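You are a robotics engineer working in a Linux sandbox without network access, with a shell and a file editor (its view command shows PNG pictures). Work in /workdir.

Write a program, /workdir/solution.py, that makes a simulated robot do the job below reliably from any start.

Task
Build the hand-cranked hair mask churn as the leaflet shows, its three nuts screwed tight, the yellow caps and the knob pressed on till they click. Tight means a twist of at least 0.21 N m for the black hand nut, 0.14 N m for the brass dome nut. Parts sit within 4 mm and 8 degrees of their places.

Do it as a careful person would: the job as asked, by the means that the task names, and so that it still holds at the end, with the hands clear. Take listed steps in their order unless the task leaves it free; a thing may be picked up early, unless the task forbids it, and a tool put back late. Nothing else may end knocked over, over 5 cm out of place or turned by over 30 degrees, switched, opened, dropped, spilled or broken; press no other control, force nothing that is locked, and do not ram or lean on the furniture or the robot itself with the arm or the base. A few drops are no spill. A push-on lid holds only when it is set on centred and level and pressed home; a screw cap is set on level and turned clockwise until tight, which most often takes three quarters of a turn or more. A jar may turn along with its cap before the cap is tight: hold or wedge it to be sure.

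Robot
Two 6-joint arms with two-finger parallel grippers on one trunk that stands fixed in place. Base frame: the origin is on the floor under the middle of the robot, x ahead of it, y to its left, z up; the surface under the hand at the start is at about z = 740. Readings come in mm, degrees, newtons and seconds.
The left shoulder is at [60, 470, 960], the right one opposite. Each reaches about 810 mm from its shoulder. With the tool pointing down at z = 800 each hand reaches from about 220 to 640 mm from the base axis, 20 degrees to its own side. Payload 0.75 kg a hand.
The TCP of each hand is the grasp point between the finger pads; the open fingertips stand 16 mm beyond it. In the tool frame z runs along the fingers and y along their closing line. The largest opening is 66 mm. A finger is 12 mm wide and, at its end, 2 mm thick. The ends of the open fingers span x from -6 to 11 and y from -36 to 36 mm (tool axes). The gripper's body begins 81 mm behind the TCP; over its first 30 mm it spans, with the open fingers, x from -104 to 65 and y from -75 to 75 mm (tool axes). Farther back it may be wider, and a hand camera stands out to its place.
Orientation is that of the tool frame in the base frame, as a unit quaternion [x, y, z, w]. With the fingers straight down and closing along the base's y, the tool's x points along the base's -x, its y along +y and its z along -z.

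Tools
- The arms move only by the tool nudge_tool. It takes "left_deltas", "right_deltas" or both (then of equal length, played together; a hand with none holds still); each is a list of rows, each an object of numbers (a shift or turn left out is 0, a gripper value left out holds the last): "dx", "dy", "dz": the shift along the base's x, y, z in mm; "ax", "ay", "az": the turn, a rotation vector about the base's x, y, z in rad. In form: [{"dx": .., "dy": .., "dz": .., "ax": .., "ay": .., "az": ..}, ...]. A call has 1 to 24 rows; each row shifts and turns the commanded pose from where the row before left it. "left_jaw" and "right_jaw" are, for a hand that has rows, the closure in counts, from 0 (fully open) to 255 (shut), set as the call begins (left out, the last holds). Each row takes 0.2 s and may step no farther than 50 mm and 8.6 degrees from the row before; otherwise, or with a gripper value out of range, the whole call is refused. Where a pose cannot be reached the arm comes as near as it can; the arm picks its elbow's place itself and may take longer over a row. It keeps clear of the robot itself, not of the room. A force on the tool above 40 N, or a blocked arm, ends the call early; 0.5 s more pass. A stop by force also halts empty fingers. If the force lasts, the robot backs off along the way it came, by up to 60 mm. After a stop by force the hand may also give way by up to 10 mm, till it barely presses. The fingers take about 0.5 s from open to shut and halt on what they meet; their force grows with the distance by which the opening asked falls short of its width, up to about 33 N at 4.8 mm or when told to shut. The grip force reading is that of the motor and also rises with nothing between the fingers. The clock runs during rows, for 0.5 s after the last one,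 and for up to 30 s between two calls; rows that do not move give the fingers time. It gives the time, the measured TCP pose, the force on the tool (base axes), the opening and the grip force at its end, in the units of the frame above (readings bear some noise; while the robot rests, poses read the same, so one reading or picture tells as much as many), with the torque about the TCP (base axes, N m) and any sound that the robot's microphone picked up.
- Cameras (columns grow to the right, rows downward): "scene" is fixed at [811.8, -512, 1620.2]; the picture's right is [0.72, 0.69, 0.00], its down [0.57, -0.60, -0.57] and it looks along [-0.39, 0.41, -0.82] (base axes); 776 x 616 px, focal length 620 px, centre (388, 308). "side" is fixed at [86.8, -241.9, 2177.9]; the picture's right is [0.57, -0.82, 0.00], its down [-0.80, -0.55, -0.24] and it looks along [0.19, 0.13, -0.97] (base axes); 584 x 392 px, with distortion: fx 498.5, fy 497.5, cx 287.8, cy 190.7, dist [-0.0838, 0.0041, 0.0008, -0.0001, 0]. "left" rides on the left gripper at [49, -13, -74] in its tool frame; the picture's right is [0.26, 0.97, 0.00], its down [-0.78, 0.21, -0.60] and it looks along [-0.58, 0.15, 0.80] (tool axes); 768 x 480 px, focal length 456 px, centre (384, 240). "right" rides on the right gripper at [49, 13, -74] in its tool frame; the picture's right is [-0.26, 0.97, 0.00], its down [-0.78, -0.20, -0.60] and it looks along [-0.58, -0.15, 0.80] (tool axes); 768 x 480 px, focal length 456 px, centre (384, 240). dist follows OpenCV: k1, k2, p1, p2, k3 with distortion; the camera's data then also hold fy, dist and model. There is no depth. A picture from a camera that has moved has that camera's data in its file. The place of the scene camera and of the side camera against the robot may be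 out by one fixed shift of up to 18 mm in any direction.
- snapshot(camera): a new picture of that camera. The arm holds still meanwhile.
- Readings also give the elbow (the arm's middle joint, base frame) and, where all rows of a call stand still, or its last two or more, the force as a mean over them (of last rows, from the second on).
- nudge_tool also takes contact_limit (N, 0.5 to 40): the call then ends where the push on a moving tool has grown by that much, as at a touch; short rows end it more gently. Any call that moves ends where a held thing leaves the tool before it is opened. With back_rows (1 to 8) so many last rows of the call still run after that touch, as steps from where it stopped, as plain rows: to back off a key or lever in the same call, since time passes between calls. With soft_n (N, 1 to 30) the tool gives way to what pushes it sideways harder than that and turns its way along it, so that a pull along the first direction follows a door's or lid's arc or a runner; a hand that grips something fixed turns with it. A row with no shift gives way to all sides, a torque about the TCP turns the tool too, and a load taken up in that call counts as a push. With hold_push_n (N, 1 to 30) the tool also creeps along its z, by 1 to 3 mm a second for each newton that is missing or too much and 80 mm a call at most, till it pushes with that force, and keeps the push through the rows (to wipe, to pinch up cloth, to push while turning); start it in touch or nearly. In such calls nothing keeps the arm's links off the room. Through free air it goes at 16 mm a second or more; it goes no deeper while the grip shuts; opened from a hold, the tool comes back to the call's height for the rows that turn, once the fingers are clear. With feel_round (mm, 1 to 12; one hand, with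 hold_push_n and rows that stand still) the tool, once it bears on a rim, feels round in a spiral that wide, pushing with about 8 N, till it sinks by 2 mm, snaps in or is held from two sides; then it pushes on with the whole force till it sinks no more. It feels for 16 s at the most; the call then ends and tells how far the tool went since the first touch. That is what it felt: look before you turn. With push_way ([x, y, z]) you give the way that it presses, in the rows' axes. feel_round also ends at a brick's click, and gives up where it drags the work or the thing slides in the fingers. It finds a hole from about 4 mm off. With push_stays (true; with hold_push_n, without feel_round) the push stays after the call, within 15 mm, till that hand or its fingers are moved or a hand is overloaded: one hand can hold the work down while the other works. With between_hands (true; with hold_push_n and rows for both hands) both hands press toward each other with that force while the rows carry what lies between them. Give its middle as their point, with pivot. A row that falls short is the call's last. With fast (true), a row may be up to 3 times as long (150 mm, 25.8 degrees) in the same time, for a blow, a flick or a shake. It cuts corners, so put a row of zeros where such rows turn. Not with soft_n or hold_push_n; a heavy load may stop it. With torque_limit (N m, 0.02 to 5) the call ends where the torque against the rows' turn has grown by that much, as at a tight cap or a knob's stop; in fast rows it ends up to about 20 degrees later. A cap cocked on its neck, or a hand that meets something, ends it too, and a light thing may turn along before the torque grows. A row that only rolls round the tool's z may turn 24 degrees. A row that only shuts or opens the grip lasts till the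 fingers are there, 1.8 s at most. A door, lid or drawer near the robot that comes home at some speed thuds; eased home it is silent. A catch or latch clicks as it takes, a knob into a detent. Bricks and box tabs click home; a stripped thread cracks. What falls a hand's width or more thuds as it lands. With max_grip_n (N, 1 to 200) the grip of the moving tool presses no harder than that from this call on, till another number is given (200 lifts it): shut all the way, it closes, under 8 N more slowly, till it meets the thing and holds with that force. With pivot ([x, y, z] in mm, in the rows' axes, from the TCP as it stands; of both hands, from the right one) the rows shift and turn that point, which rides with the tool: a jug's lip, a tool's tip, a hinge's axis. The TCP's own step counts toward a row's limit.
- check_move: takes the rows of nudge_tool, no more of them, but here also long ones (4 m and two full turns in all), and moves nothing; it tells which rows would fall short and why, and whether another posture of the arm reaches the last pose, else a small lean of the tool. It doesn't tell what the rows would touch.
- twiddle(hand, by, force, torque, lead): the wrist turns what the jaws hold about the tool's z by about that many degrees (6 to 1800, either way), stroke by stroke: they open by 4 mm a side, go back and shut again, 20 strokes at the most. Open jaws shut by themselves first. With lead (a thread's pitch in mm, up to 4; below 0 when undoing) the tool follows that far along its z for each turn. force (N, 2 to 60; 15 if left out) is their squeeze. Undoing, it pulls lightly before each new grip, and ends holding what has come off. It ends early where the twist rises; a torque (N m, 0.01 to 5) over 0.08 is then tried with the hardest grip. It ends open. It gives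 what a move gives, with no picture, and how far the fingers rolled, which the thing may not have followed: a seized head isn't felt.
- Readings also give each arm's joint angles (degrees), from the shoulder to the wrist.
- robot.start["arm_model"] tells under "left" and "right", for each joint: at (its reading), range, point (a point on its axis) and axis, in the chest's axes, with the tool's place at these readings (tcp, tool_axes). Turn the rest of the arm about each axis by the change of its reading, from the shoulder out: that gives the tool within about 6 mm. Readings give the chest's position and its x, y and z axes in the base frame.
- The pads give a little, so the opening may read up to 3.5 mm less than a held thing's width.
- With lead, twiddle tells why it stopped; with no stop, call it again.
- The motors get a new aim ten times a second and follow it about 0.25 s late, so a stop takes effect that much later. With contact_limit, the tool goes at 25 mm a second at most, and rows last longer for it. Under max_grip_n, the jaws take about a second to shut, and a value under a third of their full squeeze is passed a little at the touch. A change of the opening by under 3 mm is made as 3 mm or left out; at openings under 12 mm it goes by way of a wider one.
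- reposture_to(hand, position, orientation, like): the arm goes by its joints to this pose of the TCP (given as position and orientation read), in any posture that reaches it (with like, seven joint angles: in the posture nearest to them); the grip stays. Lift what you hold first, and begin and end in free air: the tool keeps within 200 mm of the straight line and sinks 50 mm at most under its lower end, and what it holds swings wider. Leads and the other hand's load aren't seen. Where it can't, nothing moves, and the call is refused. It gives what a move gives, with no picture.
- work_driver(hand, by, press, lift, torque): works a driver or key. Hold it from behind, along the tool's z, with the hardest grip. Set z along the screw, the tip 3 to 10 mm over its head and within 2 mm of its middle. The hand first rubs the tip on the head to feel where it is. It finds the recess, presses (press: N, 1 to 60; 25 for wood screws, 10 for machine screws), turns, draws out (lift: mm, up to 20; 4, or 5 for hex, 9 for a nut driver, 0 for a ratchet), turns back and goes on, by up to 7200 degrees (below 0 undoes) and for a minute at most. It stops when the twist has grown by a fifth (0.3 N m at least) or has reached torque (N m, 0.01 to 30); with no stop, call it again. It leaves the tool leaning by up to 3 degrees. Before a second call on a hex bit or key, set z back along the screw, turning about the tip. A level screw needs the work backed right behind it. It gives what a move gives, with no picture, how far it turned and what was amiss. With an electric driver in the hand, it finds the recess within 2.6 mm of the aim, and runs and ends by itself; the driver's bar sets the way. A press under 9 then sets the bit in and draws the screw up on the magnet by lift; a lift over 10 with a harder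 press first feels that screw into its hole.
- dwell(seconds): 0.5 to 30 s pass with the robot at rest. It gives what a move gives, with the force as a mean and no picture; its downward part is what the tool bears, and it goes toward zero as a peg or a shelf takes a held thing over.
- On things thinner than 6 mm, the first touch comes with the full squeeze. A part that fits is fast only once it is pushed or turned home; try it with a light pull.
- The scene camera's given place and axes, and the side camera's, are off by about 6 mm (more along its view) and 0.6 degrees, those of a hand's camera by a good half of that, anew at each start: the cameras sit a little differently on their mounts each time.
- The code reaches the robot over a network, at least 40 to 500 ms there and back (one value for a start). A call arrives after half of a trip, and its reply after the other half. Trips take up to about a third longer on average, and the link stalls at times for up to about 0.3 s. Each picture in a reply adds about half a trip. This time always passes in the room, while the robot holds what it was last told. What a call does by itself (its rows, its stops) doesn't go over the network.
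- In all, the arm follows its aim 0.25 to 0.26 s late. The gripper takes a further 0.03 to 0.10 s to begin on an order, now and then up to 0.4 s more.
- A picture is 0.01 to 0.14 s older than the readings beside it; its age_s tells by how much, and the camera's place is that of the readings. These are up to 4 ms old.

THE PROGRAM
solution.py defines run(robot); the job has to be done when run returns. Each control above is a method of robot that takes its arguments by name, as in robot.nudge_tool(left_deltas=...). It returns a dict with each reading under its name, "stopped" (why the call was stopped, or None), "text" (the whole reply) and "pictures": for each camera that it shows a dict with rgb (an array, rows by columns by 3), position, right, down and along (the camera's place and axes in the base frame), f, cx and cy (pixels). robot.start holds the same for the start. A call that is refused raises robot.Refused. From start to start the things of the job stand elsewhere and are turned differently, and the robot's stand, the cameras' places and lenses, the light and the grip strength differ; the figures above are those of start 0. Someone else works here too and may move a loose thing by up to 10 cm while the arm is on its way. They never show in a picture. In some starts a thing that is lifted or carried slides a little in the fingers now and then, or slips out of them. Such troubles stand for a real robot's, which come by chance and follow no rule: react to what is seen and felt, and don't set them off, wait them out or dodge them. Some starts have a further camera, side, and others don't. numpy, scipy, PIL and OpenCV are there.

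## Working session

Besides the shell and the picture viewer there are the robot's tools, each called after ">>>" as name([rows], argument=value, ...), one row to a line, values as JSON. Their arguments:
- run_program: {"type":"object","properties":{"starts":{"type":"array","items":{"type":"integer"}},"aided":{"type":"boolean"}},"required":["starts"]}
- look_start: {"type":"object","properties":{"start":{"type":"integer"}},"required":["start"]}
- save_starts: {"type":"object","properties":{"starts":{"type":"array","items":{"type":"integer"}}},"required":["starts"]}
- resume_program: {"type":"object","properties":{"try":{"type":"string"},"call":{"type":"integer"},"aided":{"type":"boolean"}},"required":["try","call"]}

Start 0 reads:
clock: 0.0
left_position: [338.8, 97.6, 1044.5]
left_orientation: [0.002, 1.0, 0.006, -0.005]
left_contact_force: [-0.4, 0.3, 0.1]
left_moment: [-0.03, -0.05, -0.01]
left_width: 66.0
left_grasp_force: 0.0
left_joint angles: [53.1, 22.6, 0.0, 61.7, 0.1, 96.7, 52.9]
left_elbow: [162.0, 334.1, 1214.1]
right_position: [397.2, -284.0, 1022.7]
right_orientation: [0.0, 1.0, -0.004, -0.005]
right_contact_force: [0.1, -0.4, 0.3]
right_moment: [0.03, 0.05, 0.0]
right_width: 66.0
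right_grasp_force: 0.0
right_joint angles: [28.9, 5.8, 0.0, 90.0, 0.0, 85.0, 28.8]
right_elbow: [137.9, -427.1, 1252.7]
chest position: [-0.1, -0.0, 960.1]
chest axes: [[1.0, 0.0, 0.0], [0.0, 1.0, 0.0], [0.0, 0.0, 1.0]]
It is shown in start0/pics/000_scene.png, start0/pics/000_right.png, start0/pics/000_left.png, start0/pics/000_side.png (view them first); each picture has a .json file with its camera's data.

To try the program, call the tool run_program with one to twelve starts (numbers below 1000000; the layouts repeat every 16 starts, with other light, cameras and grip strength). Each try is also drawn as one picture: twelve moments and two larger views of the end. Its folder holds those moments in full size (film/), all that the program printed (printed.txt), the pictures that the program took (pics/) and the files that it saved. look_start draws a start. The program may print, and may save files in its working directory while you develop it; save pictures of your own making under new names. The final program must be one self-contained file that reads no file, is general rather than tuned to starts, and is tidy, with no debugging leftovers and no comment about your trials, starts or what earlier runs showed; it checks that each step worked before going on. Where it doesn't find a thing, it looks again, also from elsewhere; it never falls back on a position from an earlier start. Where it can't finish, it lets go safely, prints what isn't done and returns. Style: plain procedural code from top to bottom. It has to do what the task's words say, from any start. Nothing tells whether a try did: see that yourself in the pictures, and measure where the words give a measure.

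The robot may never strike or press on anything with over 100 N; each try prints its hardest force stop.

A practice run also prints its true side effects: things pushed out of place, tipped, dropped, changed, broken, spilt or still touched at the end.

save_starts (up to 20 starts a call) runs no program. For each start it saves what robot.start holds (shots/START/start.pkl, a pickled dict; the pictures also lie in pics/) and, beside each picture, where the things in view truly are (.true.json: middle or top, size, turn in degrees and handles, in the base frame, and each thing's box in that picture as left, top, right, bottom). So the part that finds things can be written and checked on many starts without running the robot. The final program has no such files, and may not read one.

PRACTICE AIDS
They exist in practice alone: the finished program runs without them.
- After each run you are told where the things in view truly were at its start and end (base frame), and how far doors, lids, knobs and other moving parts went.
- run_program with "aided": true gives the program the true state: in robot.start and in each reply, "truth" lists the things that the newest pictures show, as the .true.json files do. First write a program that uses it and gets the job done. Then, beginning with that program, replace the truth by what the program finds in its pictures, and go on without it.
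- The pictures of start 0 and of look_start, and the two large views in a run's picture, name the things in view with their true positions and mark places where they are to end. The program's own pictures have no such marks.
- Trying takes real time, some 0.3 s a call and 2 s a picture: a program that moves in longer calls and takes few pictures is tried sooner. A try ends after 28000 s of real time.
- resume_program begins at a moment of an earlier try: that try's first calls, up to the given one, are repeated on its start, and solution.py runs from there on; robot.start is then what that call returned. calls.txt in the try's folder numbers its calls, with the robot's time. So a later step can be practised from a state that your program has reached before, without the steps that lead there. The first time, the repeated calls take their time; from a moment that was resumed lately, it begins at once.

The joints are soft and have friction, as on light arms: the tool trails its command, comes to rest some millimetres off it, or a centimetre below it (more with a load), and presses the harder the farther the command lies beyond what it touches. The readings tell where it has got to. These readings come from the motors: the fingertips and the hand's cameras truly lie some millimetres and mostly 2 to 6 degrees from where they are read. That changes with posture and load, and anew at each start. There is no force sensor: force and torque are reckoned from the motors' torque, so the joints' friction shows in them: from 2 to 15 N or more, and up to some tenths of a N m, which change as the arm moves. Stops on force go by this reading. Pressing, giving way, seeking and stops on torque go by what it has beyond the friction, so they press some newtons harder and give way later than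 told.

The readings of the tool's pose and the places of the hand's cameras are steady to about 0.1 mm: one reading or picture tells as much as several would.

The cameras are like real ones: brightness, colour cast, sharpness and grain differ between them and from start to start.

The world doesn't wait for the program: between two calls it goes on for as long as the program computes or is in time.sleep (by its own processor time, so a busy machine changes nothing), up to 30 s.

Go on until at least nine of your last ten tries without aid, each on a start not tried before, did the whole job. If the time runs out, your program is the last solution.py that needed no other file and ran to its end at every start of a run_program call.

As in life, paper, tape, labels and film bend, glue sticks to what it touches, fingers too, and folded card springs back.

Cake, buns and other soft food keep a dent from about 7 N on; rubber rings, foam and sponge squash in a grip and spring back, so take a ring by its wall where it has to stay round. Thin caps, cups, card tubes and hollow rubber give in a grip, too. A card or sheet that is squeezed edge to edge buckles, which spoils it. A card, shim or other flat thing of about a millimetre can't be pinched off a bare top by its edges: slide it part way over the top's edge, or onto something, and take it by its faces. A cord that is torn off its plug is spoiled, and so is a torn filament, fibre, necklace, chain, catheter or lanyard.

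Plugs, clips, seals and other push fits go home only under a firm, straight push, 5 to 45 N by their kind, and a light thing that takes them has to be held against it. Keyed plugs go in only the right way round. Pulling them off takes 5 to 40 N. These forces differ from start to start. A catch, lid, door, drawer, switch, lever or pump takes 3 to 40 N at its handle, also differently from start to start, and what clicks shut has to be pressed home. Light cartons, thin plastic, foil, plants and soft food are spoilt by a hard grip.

```bash
cd /workdir; ls -laR . | head -50; cat start0/pics/*.json; nproc; free -g; python3 -c "import cv2, numpy, scipy; print(cv2.__version__, numpy.__version__, scipy.__version__)"; pip list 2>/dev/null
```

```text
.:
total 16
drwxr-xr-x  4 agent agent 4096 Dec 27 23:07 .
drwxr-xr-x 22 root  root  4096 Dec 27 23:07 ..
drwxr-xr-x  2 agent agent 4096 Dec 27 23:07 pics
drwxr-xr-x  3 agent agent 4096 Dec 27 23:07 start0

./pics:
total 8
drwxr-xr-x 2 agent agent 4096 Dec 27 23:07 .
drwxr-xr-x 4 agent agent 4096 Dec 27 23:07 ..

./start0:
total 12
drwxr-xr-x 3 agent agent 4096 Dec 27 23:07 .
drwxr-xr-x 4 agent agent 4096 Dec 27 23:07 ..
drwxr-xr-x 2 agent agent 4096 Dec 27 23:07 pics

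./start0/pics:
total 1988
drwxr-xr-x 2 agent agent   4096 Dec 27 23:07 .
drwxr-xr-x 3 agent agent   4096 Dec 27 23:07 ..
-rw-r--r-- 1 agent agent    194 Jan  1  1970 000_left.json
-rw-r--r-- 1 agent agent 475413 Jan  1  1970 000_left.png
-rw-r--r-- 1 agent agent    198 Jan  1  1970 000_right.json
-rw-r--r-- 1 agent agent 544485 Jan  1  1970 000_right.png
-rw-r--r-- 1 agent agent    195 Jan  1  1970 000_scene.json
-rw-r--r-- 1 agent agent 671303 Jan  1  1970 000_scene.png
-rw-r--r-- 1 agent agent    274 Jan  1  1970 000_side.json
-rw-r--r-- 1 agent agent 311446 Jan  1  1970 000_side.png
{"position": [291.4, 82.9, 1119.5], "right": [-0.2533, 0.9673, 0.0136], "down": [0.7838, 0.197, 0.5889], "along": [0.5669, 0.1599, -0.8081], "f": 455.9, "cx": 384.0, "cy": 240.0, "age_s": 0.025}{"position": [349.5, -269.6, 1097.3], "right": [0.2546, 0.9669, -0.0116], "down": [0.7835, -0.1991, 0.5886], "along": [0.5669, -0.159, -0.8083], "f": 455.9, "cx": 384.0, "cy": 240.0, "age_s": 0.046}{"position": [811.8, -512.0, 1620.2], "right": [0.7241, 0.6897, 0.0], "down": [0.5683, -0.5967, -0.5666], "along": [-0.3908, 0.4103, -0.824], "f": 619.6, "cx": 388.0, "cy": 308.0, "age_s": 0.104}{"position": [86.8, -241.9, 2177.9], "right": [0.5701, -0.8216, 0.0], "down": [-0.7985, -0.5541, -0.2352], "along": [0.1932, 0.1341, -0.972], "f": 498.5, "cx": 287.8, "cy": 190.7, "fy": 497.5, "dist": [-0.0838, 0.0041, 0.0008, -0.0001, 0], "model": "radial", "age_s": 0.117}2
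               total        used        free      shared  buff/cache   available
Mem:               3           0           3           0           0           3
Swap:              0           0           0
4.12.0 2.3.5 1.16.1
```

View /workdir/start0/pics/000_scene.png

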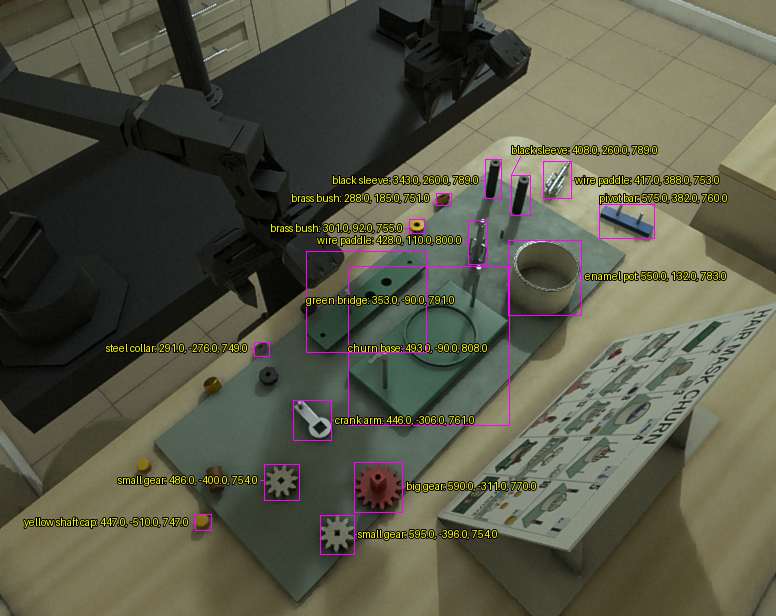

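View /workdir/start0/pics/000_right.png

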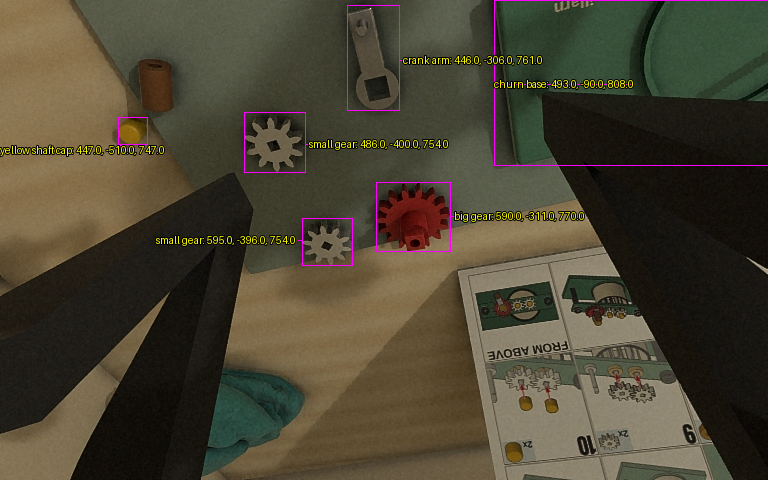

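View /workdir/start0/pics/000_left.png

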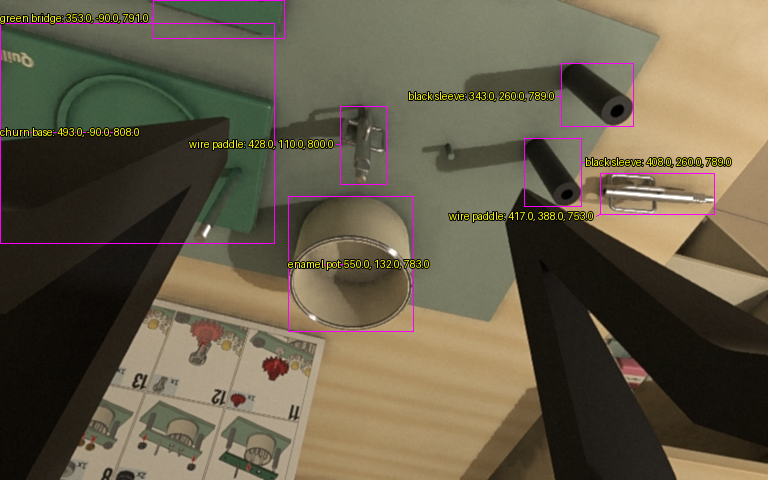

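View /workdir/start0/pics/000_side.png

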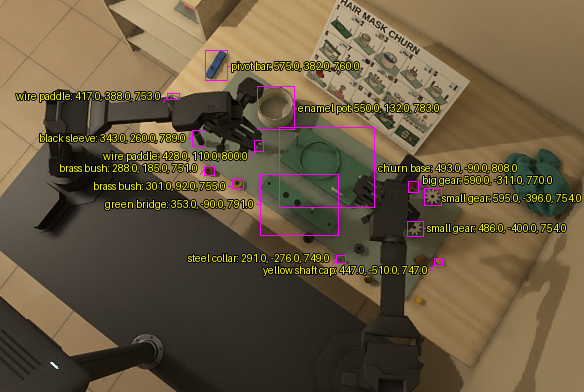

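>>> save_starts(starts=[0,1,2,3,4,5,6,7,8,9,10,11,12,13,14,15])

```text
shots/0: start.pkl, pics/000_scene.true.json, pics/000_right.true.json, pics/000_left.true.json, pics/000_side.true.json
shots/1: start.pkl, pics/000_scene.true.json, pics/000_right.true.json, pics/000_left.true.json, pics/000_side.true.json
shots/2: start.pkl, pics/000_scene.true.json, pics/000_right.true.json, pics/000_left.true.json, pics/000_side.true.json
shots/3: start.pkl, pics/000_scene.true.json, pics/000_right.true.json, pics/000_left.true.json, pics/000_side.true.json
shots/4: start.pkl, pics/000_scene.true.json, pics/000_right.true.json, pics/000_left.true.json, pics/000_side.true.json
shots/5: start.pkl, pics/000_scene.true.json, pics/000_right.true.json, pics/000_left.true.json, pics/000_side.true.json
shots/6: start.pkl, pics/000_scene.true.json, pics/000_right.true.json, pics/000_left.true.json, pics/000_side.true.json
shots/7: start.pkl, pics/000_scene.true.json, pics/000_right.true.json, pics/000_left.true.json, pics/000_side.true.json
shots/8: start.pkl, pics/000_scene.true.json, pics/000_right.true.json, pics/000_left.true.json, pics/000_side.true.json
shots/9: start.pkl, pics/000_scene.true.json, pics/000_right.true.json, pics/000_left.true.json, pics/000_side.true.json
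shots/10: start.pkl, pics/000_scene.true.json, pics/000_right.true.json, pics/000_left.true.json, pics/000_side.true.json
shots/11: start.pkl, pics/000_scene.true.json, pics/000_right.true.json, pics/000_left.true.json, pics/000_side.true.json
shots/12: start.pkl, pics/000_scene.true.json, pics/000_right.true.json, pics/000_left.true.json, pics/000_side.true.json
shots/13: start.pkl, pics/000_scene.true.json, pics/000_right.true.json, pics/000_left.true.json, pics/000_side.true.json
shots/14: start.pkl, pics/000_scene.true.json, pics/000_right.true.json, pics/000_left.true.json, pics/000_side.true.json
shots/15: start.pkl, pics/000_scene.true.json, pics/000_right.true.json, pics/000_left.true.json, pics/000_side.true.json
```

```bash
cd /workdir; ls shots/0 shots/0/pics; cat shots/0/pics/000_scene.true.json; echo; python3 -c "
import pickle
d=pickle.load(open('shots/0/start.pkl','rb'))
for k,v in d.items():
    if k=='pictures':
        for c,p in v.items(): print(c,{a:(b if a!='rgb' else b.shape) for a,b in p.items()})
    else: print(k,':',v)
"
```

```text
shots/0:
pics
start.pkl

shots/0/pics:
000_left.json
000_left.png
000_left.true.json
000_right.json
000_right.png
000_right.true.json
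000_scene.json
000_scene.png
000_scene.true.json
000_side.json
000_side.png
000_side.true.json
{"time_s": 0.0, "things": [{"name": "churn base", "centre": [493.0, -90.0, 808.0], "size": [250.0, 130.0, 120.0], "yaw": -90.0, "tilt": 0, "foot_top_z": [748.0, 868.0], "box": [348, 266, 509, 425]}, {"name": "enamel pot", "centre": [550.0, 132.0, 783.0], "size": [108.0, 108.0, 70.0], "yaw": -90.0, "tilt": 0, "foot_top_z": [748.0, 818.0], "box": [508, 240, 581, 315]}, {"name": "pivot bar", "centre": [575.0, 382.0, 760.0], "size": [99.0, 24.0, 40.0], "yaw": -171.0, "tilt": 0, "foot_top_z": [740.0, 780.0], "box": [599, 204, 654, 238]}, {"name": "wire paddle", "centre": [428.0, 110.0, 800.0], "size": [37.0, 37.0, 103.0], "yaw": -90.0, "tilt": 0, "foot_top_z": [748.0, 851.0], "box": [468, 220, 487, 264]}, {"name": "black sleeve", "centre": [408.0, 260.0, 789.0], "size": [20.0, 19.0, 82.0], "yaw": -90.0, "tilt": 0, "foot_top_z": [748.0, 830.0], "box": [511, 175, 530, 215]}, {"name": "brass bush", "centre": [301.0, 92.0, 755.0], "size": [28.0, 27.0, 15.0], "yaw": -146.0, "tilt": 0, "foot_top_z": [748.0, 763.0], "box": [409, 219, 424, 233]}, {"name": "small gear", "centre": [595.0, -396.0, 754.0], "size": [47.0, 45.0, 12.0], "yaw": 134.0, "tilt": 0, "foot_top_z": [748.0, 760.0], "box": [320, 515, 354, 554]}, {"name": "wire paddle", "centre": [417.0, 388.0, 753.0], "size": [37.0, 37.0, 103.0], "yaw": -169.0, "tilt": 89, "foot_top_z": [726.0, 780.0], "box": [543, 161, 571, 198]}, {"name": "black sleeve", "centre": [343.0, 260.0, 789.0], "size": [20.0, 19.0, 82.0], "yaw": -90.0, "tilt": 0, "foot_top_z": [748.0, 830.0], "box": [485, 159, 501, 198]}, {"name": "brass bush", "centre": [288.0, 185.0, 751.0], "size": [28.0, 27.0, 15.0], "yaw": -28.0, "tilt": 33, "foot_top_z": [735.0, 766.0], "box":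 [436, 193, 451, 205]}, {"name": "small gear", "centre": [486.0, -400.0, 754.0], "size": [47.0, 45.0, 12.0], "yaw": -90.0, "tilt": 0, "foot_top_z": [748.0, 760.0], "box": [264, 464, 299, 500]}, {"name": "green bridge", "centre": [353.0, -90.0, 791.0], "size": [240.0, 50.0, 71.0], "yaw": -90.0, "tilt": 0, "foot_top_z": [756.0, 827.0], "box": [306, 251, 426, 352]}, {"name": "steel collar", "centre": [291.0, -276.0, 749.0], "size": [24.0, 23.0, 8.0], "yaw": 91.0, "tilt": 28, "foot_top_z": [740.0, 758.0], "box": [254, 342, 269, 356]}, {"name": "big gear", "centre": [590.0, -311.0, 770.0], "size": [66.0, 67.0, 44.0], "yaw": 84.0, "tilt": 0, "foot_top_z": [748.0, 792.0], "box": [354, 462, 402, 512]}, {"name": "crank arm", "centre": [446.0, -306.0, 761.0], "size": [70.0, 31.0, 26.0], "yaw": 177.0, "tilt": 0, "foot_top_z": [748.0, 774.0], "box": [293, 400, 331, 440]}, {"name": "yellow shaft cap", "centre": [447.0, -510.0, 747.0], "size": [18.0, 18.0, 14.0], "yaw": -101.0, "tilt": 0, "foot_top_z": [740.0, 754.0], "box": [195, 514, 211, 530]}]}
stopped : None
text : clock: 0.0
left_position: [338.8, 97.6, 1044.5]
left_orientation: [0.002, 1.0, 0.006, -0.005]
left_contact_force: [-0.4, 0.3, 0.1]
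left_moment: [-0.03, -0.05, -0.01]
left_width: 66.0
left_grasp_force: 0.0
left_joint angles: [53.1, 22.6, 0.0, 61.7, 0.1, 96.7, 52.9]
left_elbow: [162.0, 334.1, 1214.1]
right_position: [397.2, -284.0, 1022.7]
right_orientation: [0.0, 1.0, -0.004, -0.005]
right_contact_force: [0.1, -0.4, 0.3]
right_moment: [0.03, 0.05, 0.0]
right_width: 66.0
right_grasp_force: 0.0
right_joint angles: [28.9, 5.8, 0.0, 90.0, 0.0, 85.0, 28.8]
right_elbow: [137.9, -427.1, 1252.7]
chest position: [-0.1, -0.0, 960.1]
chest axes: [[1.0, 0.0, 0.0], [0.0, 1.0, 0.0], [0.0, 0.0, 1.0]]
clock : 0.0
left_position : [338.8, 97.6, 1044.5]
left_orientation : [0.002, 1.0, 0.006, -0.005]
left_contact_force : [-0.4, 0.3, 0.1]
left_moment : [-0.03, -0.05, -0.01]
left_width : 66.0
left_grasp_force : 0.0
left_joint angles : [53.1, 22.6, 0.0, 61.7, 0.1, 96.7, 52.9]
left_elbow : [162.0, 334.1, 1214.1]
right_position : [397.2, -284.0, 1022.7]
right_orientation : [0.0, 1.0, -0.004, -0.005]
right_contact_force : [0.1, -0.4, 0.3]
right_moment : [0.03, 0.05, 0.0]
right_width : 66.0
right_grasp_force : 0.0
right_joint angles : [28.9, 5.8, 0.0, 90.0, 0.0, 85.0, 28.8]
right_elbow : [137.9, -427.1, 1252.7]
chest position : [-0.1, -0.0, 960.1]
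chest axes : [[1.0, 0.0, 0.0], [0.0, 1.0, 0.0], [0.0, 0.0, 1.0]]
scene {'position': array([ 811.8, -512. , 1620.2]), 'right': array([0.7241, 0.6897, 0.    ]), 'down': array([ 0.5683, -0.5967, -0.5666]), 'along': array([-0.3908,  0.4103, -0.824 ]), 'f': 619.6, 'cx': 388.0, 'cy': 308.0, 'age_s': 0.104, 'rgb': (616, 776, 3)}
right {'position': array([ 349.5, -269.6, 1097.3]), 'right': array([ 0.2546,  0.9669, -0.0116]), 'down': array([ 0.7835, -0.1991,  0.5886]), 'along': array([ 0.5669, -0.159 , -0.8083]), 'f': 455.9, 'cx': 384.0, 'cy': 240.0, 'age_s': 0.046, 'rgb': (480, 768, 3)}
left {'position': array([ 291.4,   82.9, 1119.5]), 'right': array([-0.2533,  0.9673,  0.0136]), 'down': array([0.7838, 0.197 , 0.5889]), 'along': array([ 0.5669,  0.1599, -0.8081]), 'f': 455.9, 'cx': 384.0, 'cy': 240.0, 'age_s': 0.025, 'rgb': (480, 768, 3)}
side {'position': array([  86.8, -241.9, 2177.9]), 'right': array([ 0.5701, -0.8216,  0.    ]), 'down': array([-0.7985, -0.5541, -0.2352]), 'along': array([ 0.1932,  0.1341, -0.972 ]), 'f': 498.5, 'cx': 287.8, 'cy': 190.7, 'fy': 497.5, 'dist': array([-0.0838,  0.0041,  0.0008, -0.0001,  0.    ]), 'model': 'radial', 'age_s': 0.117, 'rgb': (392, 584, 3)}
arm_model : {'left': {'at': [53.13, 22.58, 0.0, 61.66, 0.11, 96.75, 52.89], 'range': [[-175.0, 175.0], [-104.0, 70.0], [0.0, 0.0], [2.0, 178.0], [-175.0, 175.0], [-105.0, 126.0], [-175.0, 175.0]], 'point': [[60.0, 470.0, -48.0], [60.0, 470.0, 0.0], [60.0, 470.0, 0.0], [162.1, 333.9, 254.1], [281.5, 174.7, 274.2], [341.2, 95.1, 284.3], [340.0, 96.4, 179.5]], 'axis': [[0.0, 0.0, -1.0], [0.7999, 0.6001, 0.0], [0.0, 0.0, 0.0], [0.7999, 0.6001, 0.0], [-0.597, 0.7959, -0.1004], [0.8001, 0.5999, -0.002], [0.0119, -0.0126, 0.9999]], 'slides': [False, False, False, False, False, False, False], 'tcp': [338.9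, 97.6, 84.5], 'tool_axes': [[-0.9999, 0.0035, 0.0111], [0.0037, 0.9999, 0.0125], [-0.0111, 0.0126, -0.9999]]}, 'right': {'at': [28.92, 5.75, 0.0, 90.0, -0.03, 85.03, 28.83], 'range': [[-175.0, 175.0], [-104.0, 70.0], [0.0, 0.0], [2.0, 178.0], [-175.0, 175.0], [-105.0, 126.0], [-175.0, 175.0]], 'point': [[60.0, -470.0, -48.1], [60.0, -470.0, 0.0], [60.0, -470.0, 0.0], [138.2, -426.8, 292.5], [312.4, -330.6, 272.5], [399.5, -282.5, 262.4], [398.2, -283.2, 157.7]], 'axis': [[0.0, 0.0, 1.0], [-0.4836, 0.8753, 0.0], [0.0, 0.0, 0.0], [-0.4836, 0.8753, 0.0], [0.8709, 0.4811, -0.1003], [-0.4836, 0.8753, -0.0005], [-0.0117, -0.0071, -0.9999]], 'slides': [False, False, False, False, False, False, False], 'tcp': [397.2, -283.9, 62.7], 'tool_axes': [[-0.9999, -0.0007, 0.0109], [-0.0008, 1.0, -0.0071], [-0.0109, -0.0071, -0.9999]]}}
```

```bash
cd /workdir; python3 -c "
import json,glob
for s in range(16):
    seen=[]
    for f in glob.glob(f'shots/{s}/pics/*.true.json'):
        for t in json.load(open(f))['things']:
            k=(t['name'],tuple(t['centre']))
            if k not in [x[0] for x in seen]: seen.append((k,t))
    print('==',s, len(seen))
    if s<6:
      for k,t in sorted(seen,key=lambda x:x[0]): print('  ',{a:b for a,b in t.items() if a!='box'})
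"
python3 -c "
from PIL import Image
for g in range(4):
    W=Image.new('RGB',(776*2,616*2))
    for i in range(4):
        im=Image.open(f'shots/{g*4+i}/pics/000_scene.png')
        W.paste(im,((i%2)*776,(i//2)*616))
    W.save(f'/tmp/sc{g}.png')
"
```

```text
== 0 16
   {'name': 'big gear', 'centre': [590.0, -311.0, 770.0], 'size': [66.0, 67.0, 44.0], 'yaw': 84.0, 'tilt': 0, 'foot_top_z': [748.0, 792.0]}
   {'name': 'black sleeve', 'centre': [343.0, 260.0, 789.0], 'size': [20.0, 19.0, 82.0], 'yaw': -90.0, 'tilt': 0, 'foot_top_z': [748.0, 830.0]}
   {'name': 'black sleeve', 'centre': [408.0, 260.0, 789.0], 'size': [20.0, 19.0, 82.0], 'yaw': -90.0, 'tilt': 0, 'foot_top_z': [748.0, 830.0]}
   {'name': 'brass bush', 'centre': [288.0, 185.0, 751.0], 'size': [28.0, 27.0, 15.0], 'yaw': -28.0, 'tilt': 33, 'foot_top_z': [735.0, 766.0]}
   {'name': 'brass bush', 'centre': [301.0, 92.0, 755.0], 'size': [28.0, 27.0, 15.0], 'yaw': -146.0, 'tilt': 0, 'foot_top_z': [748.0, 763.0]}
   {'name': 'churn base', 'centre': [493.0, -90.0, 808.0], 'size': [250.0, 130.0, 120.0], 'yaw': -90.0, 'tilt': 0, 'foot_top_z': [748.0, 868.0]}
   {'name': 'crank arm', 'centre': [446.0, -306.0, 761.0], 'size': [70.0, 31.0, 26.0], 'yaw': 177.0, 'tilt': 0, 'foot_top_z': [748.0, 774.0]}
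   {'name': 'enamel pot', 'centre': [550.0, 132.0, 783.0], 'size': [108.0, 108.0, 70.0], 'yaw': -90.0, 'tilt': 0, 'foot_top_z': [748.0, 818.0]}
   {'name': 'green bridge', 'centre': [353.0, -90.0, 791.0], 'size': [240.0, 50.0, 71.0], 'yaw': -90.0, 'tilt': 0, 'foot_top_z': [756.0, 827.0]}
   {'name': 'pivot bar', 'centre': [575.0, 382.0, 760.0], 'size': [99.0, 24.0, 40.0], 'yaw': -171.0, 'tilt': 0, 'foot_top_z': [740.0, 780.0]}
   {'name': 'small gear', 'centre': [486.0, -400.0, 754.0], 'size': [47.0, 45.0, 12.0], 'yaw': -90.0, 'tilt': 0, 'foot_top_z': [748.0, 760.0]}
   {'name': 'small gear', 'centre': [595.0, -396.0, 754.0], 'size': [47.0, 45.0, 12.0], 'yaw': 134.0, 'tilt': 0, 'foot_top_z': [748.0, 760.0]}
   {'name': 'steel collar', 'centre': [291.0, -276.0, 749.0], 'size': [24.0, 23.0, 8.0], 'yaw': 91.0, 'tilt': 28, 'foot_top_z': [740.0, 758.0]}
   {'name': 'wire paddle', 'centre': [417.0, 388.0, 753.0], 'size': [37.0, 37.0, 103.0], 'yaw': -169.0, 'tilt': 89, 'foot_top_z': [726.0, 780.0]}
   {'name': 'wire paddle', 'centre': [428.0, 110.0, 800.0], 'size': [37.0, 37.0, 103.0], 'yaw': -90.0, 'tilt': 0, 'foot_top_z': [748.0, 851.0]}
   {'name': 'yellow shaft cap', 'centre': [447.0, -510.0, 747.0], 'size': [18.0, 18.0, 14.0], 'yaw': -101.0, 'tilt': 0, 'foot_top_z': [740.0, 754.0]}
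== 1 16
   {'name': 'big gear', 'centre': [583.0, -204.0, 770.0], 'size': [66.0, 67.0, 44.0], 'yaw': 151.0, 'tilt': 0, 'foot_top_z': [748.0, 792.0]}
   {'name': 'black sleeve', 'centre': [343.0, 360.0, 789.0], 'size': [20.0, 19.0, 82.0], 'yaw': -90.0, 'tilt': 0, 'foot_top_z': [748.0, 830.0]}
   {'name': 'black sleeve', 'centre': [408.0, 360.0, 789.0], 'size': [20.0, 19.0, 82.0], 'yaw': -90.0, 'tilt': 0, 'foot_top_z': [748.0, 830.0]}
   {'name': 'brass bush', 'centre': [369.0, 225.0, 755.0], 'size': [28.0, 27.0, 15.0], 'yaw': 34.0, 'tilt': 0, 'foot_top_z': [748.0, 763.0]}
   {'name': 'brass bush', 'centre': [417.0, 298.0, 755.0], 'size': [28.0, 27.0, 15.0], 'yaw': 119.0, 'tilt': 0, 'foot_top_z': [748.0, 763.0]}
   {'name': 'churn base', 'centre': [493.0, 10.0, 808.0], 'size': [250.0, 130.0, 120.0], 'yaw': -90.0, 'tilt': 0, 'foot_top_z': [748.0, 868.0]}
   {'name': 'crank arm', 'centre': [403.0, -195.0, 761.0], 'size': [70.0, 31.0, 26.0], 'yaw': -90.0, 'tilt': 0, 'foot_top_z': [748.0, 774.0]}
   {'name': 'enamel pot', 'centre': [550.0, 232.0, 783.0], 'size': [108.0, 108.0, 70.0], 'yaw': -90.0, 'tilt': 0, 'foot_top_z': [748.0, 818.0]}
   {'name': 'green bridge', 'centre': [353.0, 10.0, 791.0], 'size': [240.0, 50.0, 71.0], 'yaw': -90.0, 'tilt': 0, 'foot_top_z': [756.0, 827.0]}
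   {'name': 'pivot bar', 'centre': [435.0, 402.0, 768.0], 'size': [99.0, 24.0, 40.0], 'yaw': -178.0, 'tilt': 0, 'foot_top_z': [748.0, 788.0]}
   {'name': 'small gear', 'centre': [457.0, -399.0, 752.0], 'size': [47.0, 45.0, 12.0], 'yaw': -47.0, 'tilt': 15, 'foot_top_z': [738.0, 766.0]}
   {'name': 'small gear', 'centre': [587.0, -359.0, 754.0], 'size': [47.0, 45.0, 12.0], 'yaw': 159.0, 'tilt': 0, 'foot_top_z': [748.0, 760.0]}
   {'name': 'steel collar', 'centre': [484.0, -195.0, 752.0], 'size': [24.0, 23.0, 8.0], 'yaw': 77.0, 'tilt': 0, 'foot_top_z': [748.0, 756.0]}
   {'name': 'wire paddle', 'centre': [447.0, 187.0, 800.0], 'size': [37.0, 37.0, 103.0], 'yaw': -49.0, 'tilt': 0, 'foot_top_z': [748.0, 851.0]}
   {'name': 'wire paddle', 'centre': [615.0, 427.0, 792.0], 'size': [37.0, 37.0, 103.0], 'yaw': -40.0, 'tilt': 0, 'foot_top_z': [740.0, 843.0]}
   {'name': 'yellow shaft cap', 'centre': [324.0, -403.0, 749.0], 'size': [18.0, 18.0, 14.0], 'yaw': -4.0, 'tilt': 90, 'foot_top_z': [736.0, 762.0]}
== 2 16
   {'name': 'big gear', 'centre': [522.0, -204.0, 770.0], 'size': [66.0, 67.0, 44.0], 'yaw': -94.0, 'tilt': 0, 'foot_top_z': [748.0, 792.0]}
   {'name': 'black sleeve', 'centre': [343.0, 360.0, 789.0], 'size': [20.0, 19.0, 82.0], 'yaw': -90.0, 'tilt': 0, 'foot_top_z': [748.0, 830.0]}
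   {'name': 'black sleeve', 'centre': [408.0, 360.0, 789.0], 'size': [20.0, 19.0, 82.0], 'yaw': -90.0, 'tilt': 0, 'foot_top_z': [748.0, 830.0]}
   {'name': 'brass bush', 'centre': [325.0, 224.0, 755.0], 'size': [28.0, 27.0, 15.0], 'yaw': -72.0, 'tilt': 0, 'foot_top_z': [748.0, 763.0]}
   {'name': 'brass bush', 'centre': [551.0, 354.0, 755.0], 'size': [28.0, 27.0, 15.0], 'yaw': 180.0, 'tilt': 0, 'foot_top_z': [748.0, 763.0]}
   {'name': 'churn base', 'centre': [493.0, 10.0, 808.0], 'size': [250.0, 130.0, 120.0], 'yaw': -90.0, 'tilt': 0, 'foot_top_z': [748.0, 868.0]}
   {'name': 'crank arm', 'centre': [403.0, -195.0, 761.0], 'size': [70.0, 31.0, 26.0], 'yaw': -90.0, 'tilt': 0, 'foot_top_z': [748.0, 774.0]}
   {'name': 'enamel pot', 'centre': [564.0, 219.0, 783.0], 'size': [108.0, 108.0, 70.0], 'yaw': -155.0, 'tilt': 0, 'foot_top_z': [748.0, 818.0]}
   {'name': 'green bridge', 'centre': [353.0, 10.0, 791.0], 'size': [240.0, 50.0, 71.0], 'yaw': -90.0, 'tilt': 0, 'foot_top_z': [756.0, 827.0]}
   {'name': 'pivot bar', 'centre': [603.0, 408.0, 768.0], 'size': [99.0, 24.0, 40.0], 'yaw': 16.0, 'tilt': 0, 'foot_top_z': [748.0, 788.0]}
   {'name': 'small gear', 'centre': [483.0, -288.0, 754.0], 'size': [47.0, 45.0, 12.0], 'yaw': -128.0, 'tilt': 0, 'foot_top_z': [748.0, 760.0]}
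   {'name': 'small gear', 'centre': [624.0, -389.0, 752.0], 'size': [47.0, 45.0, 12.0], 'yaw': -6.0, 'tilt': 16, 'foot_top_z': [740.0, 764.0]}
   {'name': 'steel collar', 'centre': [295.0, -35.0, 751.0], 'size': [24.0, 23.0, 8.0], 'yaw': -144.0, 'tilt': 41, 'foot_top_z': [737.0, 764.0]}
   {'name': 'wire paddle', 'centre': [341.0, 165.0, 800.0], 'size': [37.0, 37.0, 103.0], 'yaw': -2.0, 'tilt': 0, 'foot_top_z': [748.0, 851.0]}
   {'name': 'wire paddle', 'centre': [341.0, 441.0, 792.0], 'size': [37.0, 37.0, 103.0], 'yaw': -174.0, 'tilt': 0, 'foot_top_z': [740.0, 843.0]}
   {'name': 'yellow shaft cap', 'centre': [534.0, -417.0, 747.0], 'size': [18.0, 18.0, 14.0], 'yaw': -21.0, 'tilt': 0, 'foot_top_z': [740.0, 754.0]}
== 3 16
   {'name': 'big gear', 'centre': [632.0, -226.0, 770.0], 'size': [66.0, 67.0, 44.0], 'yaw': -132.0, 'tilt': 0, 'foot_top_z': [748.0, 792.0]}
   {'name': 'black sleeve', 'centre': [393.0, 360.0, 789.0], 'size': [20.0, 19.0, 82.0], 'yaw': -90.0, 'tilt': 0, 'foot_top_z': [748.0, 830.0]}
   {'name': 'black sleeve', 'centre': [458.0, 360.0, 789.0], 'size': [20.0, 19.0, 82.0], 'yaw': -90.0, 'tilt': 0, 'foot_top_z': [748.0, 830.0]}
   {'name': 'brass bush', 'centre': [338.0, 192.0, 748.0], 'size': [28.0, 27.0, 15.0], 'yaw': 150.0, 'tilt': 3, 'foot_top_z': [739.0, 756.0]}
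   {'name': 'brass bush', 'centre': [533.0, 403.0, 755.0], 'size': [28.0, 27.0, 15.0], 'yaw': -167.0, 'tilt': 0, 'foot_top_z': [748.0, 763.0]}
   {'name': 'churn base', 'centre': [566.0, 24.0, 808.0], 'size': [250.0, 130.0, 120.0], 'yaw': 115.0, 'tilt': 0, 'foot_top_z': [748.0, 868.0]}
   {'name': 'crank arm', 'centre': [444.0, -191.0, 761.0], 'size': [70.0, 31.0, 26.0], 'yaw': 78.0, 'tilt': 0, 'foot_top_z': [748.0, 774.0]}
   {'name': 'enamel pot', 'centre': [600.0, 232.0, 783.0], 'size': [108.0, 108.0, 70.0], 'yaw': -90.0, 'tilt': 0, 'foot_top_z': [748.0, 818.0]}
   {'name': 'green bridge', 'centre': [403.0, 10.0, 791.0], 'size': [240.0, 50.0, 71.0], 'yaw': -90.0, 'tilt': 0, 'foot_top_z': [756.0, 827.0]}
   {'name': 'pivot bar', 'centre': [650.0, 381.0, 768.0], 'size': [99.0, 24.0, 40.0], 'yaw': 118.0, 'tilt': 0, 'foot_top_z': [748.0, 788.0]}
   {'name': 'small gear', 'centre': [449.0, -267.0, 754.0], 'size': [47.0, 45.0, 12.0], 'yaw': -80.0, 'tilt': 0, 'foot_top_z': [748.0, 760.0]}
   {'name': 'small gear', 'centre': [618.0, -414.0, 746.0], 'size': [47.0, 45.0, 12.0], 'yaw': 62.0, 'tilt': 0, 'foot_top_z': [740.0, 752.0]}
   {'name': 'steel collar', 'centre': [380.0, -141.0, 752.0], 'size': [24.0, 23.0, 8.0], 'yaw': -11.0, 'tilt': 0, 'foot_top_z': [748.0, 756.0]}
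   {'name': 'wire paddle', 'centre': [462.0, 207.0, 800.0], 'size': [37.0, 37.0, 103.0], 'yaw': 33.0, 'tilt': 0, 'foot_top_z': [748.0, 851.0]}
   {'name': 'wire paddle', 'centre': [567.0, 339.0, 800.0], 'size': [37.0, 37.0, 103.0], 'yaw': -25.0, 'tilt': 0, 'foot_top_z': [748.0, 851.0]}
   {'name': 'yellow shaft cap', 'centre': [520.0, -385.0, 755.0], 'size': [18.0, 18.0, 14.0], 'yaw': -46.0, 'tilt': 0, 'foot_top_z': [748.0, 762.0]}
== 4 16
   {'name': 'big gear', 'centre': [558.0, -245.0, 770.0], 'size': [66.0, 67.0, 44.0], 'yaw': -90.0, 'tilt': 0, 'foot_top_z': [748.0, 792.0]}
   {'name': 'black sleeve', 'centre': [343.0, 310.0, 789.0], 'size': [20.0, 19.0, 82.0], 'yaw': -90.0, 'tilt': 0, 'foot_top_z': [748.0, 830.0]}
   {'name': 'black sleeve', 'centre': [408.0, 310.0, 789.0], 'size': [20.0, 19.0, 82.0], 'yaw': -90.0, 'tilt': 0, 'foot_top_z': [748.0, 830.0]}
   {'name': 'brass bush', 'centre': [291.0, 220.0, 751.0], 'size': [28.0, 27.0, 15.0], 'yaw': 152.0, 'tilt': 53, 'foot_top_z': [733.0, 769.0]}
   {'name': 'brass bush', 'centre': [476.0, 296.0, 755.0], 'size': [28.0, 27.0, 15.0], 'yaw': -22.0, 'tilt': 0, 'foot_top_z': [748.0, 763.0]}
   {'name': 'churn base', 'centre': [493.0, -40.0, 808.0], 'size': [250.0, 130.0, 120.0], 'yaw': -90.0, 'tilt': 0, 'foot_top_z': [748.0, 868.0]}
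   {'name': 'crank arm', 'centre': [403.0, -245.0, 761.0], 'size': [70.0, 31.0, 26.0], 'yaw': -90.0, 'tilt': 0, 'foot_top_z': [748.0, 774.0]}
   {'name': 'enamel pot', 'centre': [553.0, 168.0, 783.0], 'size': [108.0, 108.0, 70.0], 'yaw': -102.0, 'tilt': 0, 'foot_top_z': [748.0, 818.0]}
   {'name': 'green bridge', 'centre': [353.0, -40.0, 791.0], 'size': [240.0, 50.0, 71.0], 'yaw': -90.0, 'tilt': 0, 'foot_top_z': [756.0, 827.0]}
   {'name': 'pivot bar', 'centre': [600.0, 318.0, 768.0], 'size': [99.0, 24.0, 40.0], 'yaw': 144.0, 'tilt': 0, 'foot_top_z': [748.0, 788.0]}
   {'name': 'small gear', 'centre': [339.0, -473.0, 746.0], 'size': [47.0, 45.0, 12.0], 'yaw': 178.0, 'tilt': 0, 'foot_top_z': [740.0, 752.0]}
   {'name': 'small gear', 'centre': [443.0, -384.0, 754.0], 'size': [47.0, 45.0, 12.0], 'yaw': -26.0, 'tilt': 0, 'foot_top_z': [748.0, 760.0]}
   {'name': 'steel collar', 'centre': [454.0, -268.0, 752.0], 'size': [24.0, 23.0, 8.0], 'yaw': -180.0, 'tilt': 0, 'foot_top_z': [748.0, 756.0]}
   {'name': 'wire paddle', 'centre': [388.0, 391.0, 792.0], 'size': [37.0, 37.0, 103.0], 'yaw': 152.0, 'tilt': 0, 'foot_top_z': [740.0, 843.0]}
   {'name': 'wire paddle', 'centre': [421.0, 142.0, 800.0], 'size': [37.0, 37.0, 103.0], 'yaw': 93.0, 'tilt': 0, 'foot_top_z': [748.0, 851.0]}
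   {'name': 'yellow shaft cap', 'centre': [279.0, -402.0, 749.0], 'size': [18.0, 18.0, 14.0], 'yaw': 90.0, 'tilt': 90, 'foot_top_z': [739.0, 759.0]}
== 5 16
   {'name': 'big gear', 'centre': [558.0, -195.0, 770.0], 'size': [66.0, 67.0, 44.0], 'yaw': -90.0, 'tilt': 0, 'foot_top_z': [748.0, 792.0]}
   {'name': 'black sleeve', 'centre': [343.0, 360.0, 789.0], 'size': [20.0, 19.0, 82.0], 'yaw': -90.0, 'tilt': 0, 'foot_top_z': [748.0, 830.0]}
   {'name': 'black sleeve', 'centre': [408.0, 360.0, 789.0], 'size': [20.0, 19.0, 82.0], 'yaw': -90.0, 'tilt': 0, 'foot_top_z': [748.0, 830.0]}
   {'name': 'brass bush', 'centre': [288.0, 216.0, 751.0], 'size': [28.0, 27.0, 15.0], 'yaw': 172.0, 'tilt': 33, 'foot_top_z': [735.0, 766.0]}
   {'name': 'brass bush', 'centre': [306.0, 283.0, 755.0], 'size': [28.0, 27.0, 15.0], 'yaw': -168.0, 'tilt': 0, 'foot_top_z': [748.0, 763.0]}
   {'name': 'churn base', 'centre': [493.0, 10.0, 808.0], 'size': [250.0, 130.0, 120.0], 'yaw': -90.0, 'tilt': 0, 'foot_top_z': [748.0, 868.0]}
   {'name': 'crank arm', 'centre': [451.0, -182.0, 761.0], 'size': [70.0, 31.0, 26.0], 'yaw': -163.0, 'tilt': 0, 'foot_top_z': [748.0, 774.0]}
   {'name': 'enamel pot', 'centre': [550.0, 232.0, 783.0], 'size': [108.0, 108.0, 70.0], 'yaw': -90.0, 'tilt': 0, 'foot_top_z': [748.0, 818.0]}
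   {'name': 'green bridge', 'centre': [353.0, 10.0, 791.0], 'size': [240.0, 50.0, 71.0], 'yaw': -90.0, 'tilt': 0, 'foot_top_z': [756.0, 827.0]}
   {'name': 'pivot bar', 'centre': [577.0, 434.0, 765.0], 'size': [99.0, 24.0, 40.0], 'yaw': -58.0, 'tilt': 7, 'foot_top_z': [740.0, 791.0]}
   {'name': 'small gear', 'centre': [512.0, -416.0, 746.0], 'size': [47.0, 45.0, 12.0], 'yaw': 15.0, 'tilt': 0, 'foot_top_z': [740.0, 752.0]}
   {'name': 'small gear', 'centre': [605.0, -369.0, 754.0], 'size': [47.0, 45.0, 12.0], 'yaw': -176.0, 'tilt': 0, 'foot_top_z': [748.0, 760.0]}
   {'name': 'steel collar', 'centre': [493.0, -244.0, 752.0], 'size': [24.0, 23.0, 8.0], 'yaw': -144.0, 'tilt': 0, 'foot_top_z': [748.0, 756.0]}
   {'name': 'wire paddle', 'centre': [417.0, 180.0, 800.0], 'size': [37.0, 37.0, 103.0], 'yaw': 151.0, 'tilt': 0, 'foot_top_z': [748.0, 851.0]}
   {'name': 'wire paddle', 'centre': [475.0, 369.0, 800.0], 'size': [37.0, 37.0, 103.0], 'yaw': 96.0, 'tilt': 0, 'foot_top_z': [748.0, 851.0]}
   {'name': 'yellow shaft cap', 'centre': [357.0, -373.0, 755.0], 'size': [18.0, 18.0, 14.0], 'yaw': 115.0, 'tilt': 0, 'foot_top_z': [748.0, 762.0]}
== 6 16
== 7 16
== 8 16
== 9 16
== 10 16
== 11 16
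== 12 16
== 13 16
== 14 16
== 15 16
```

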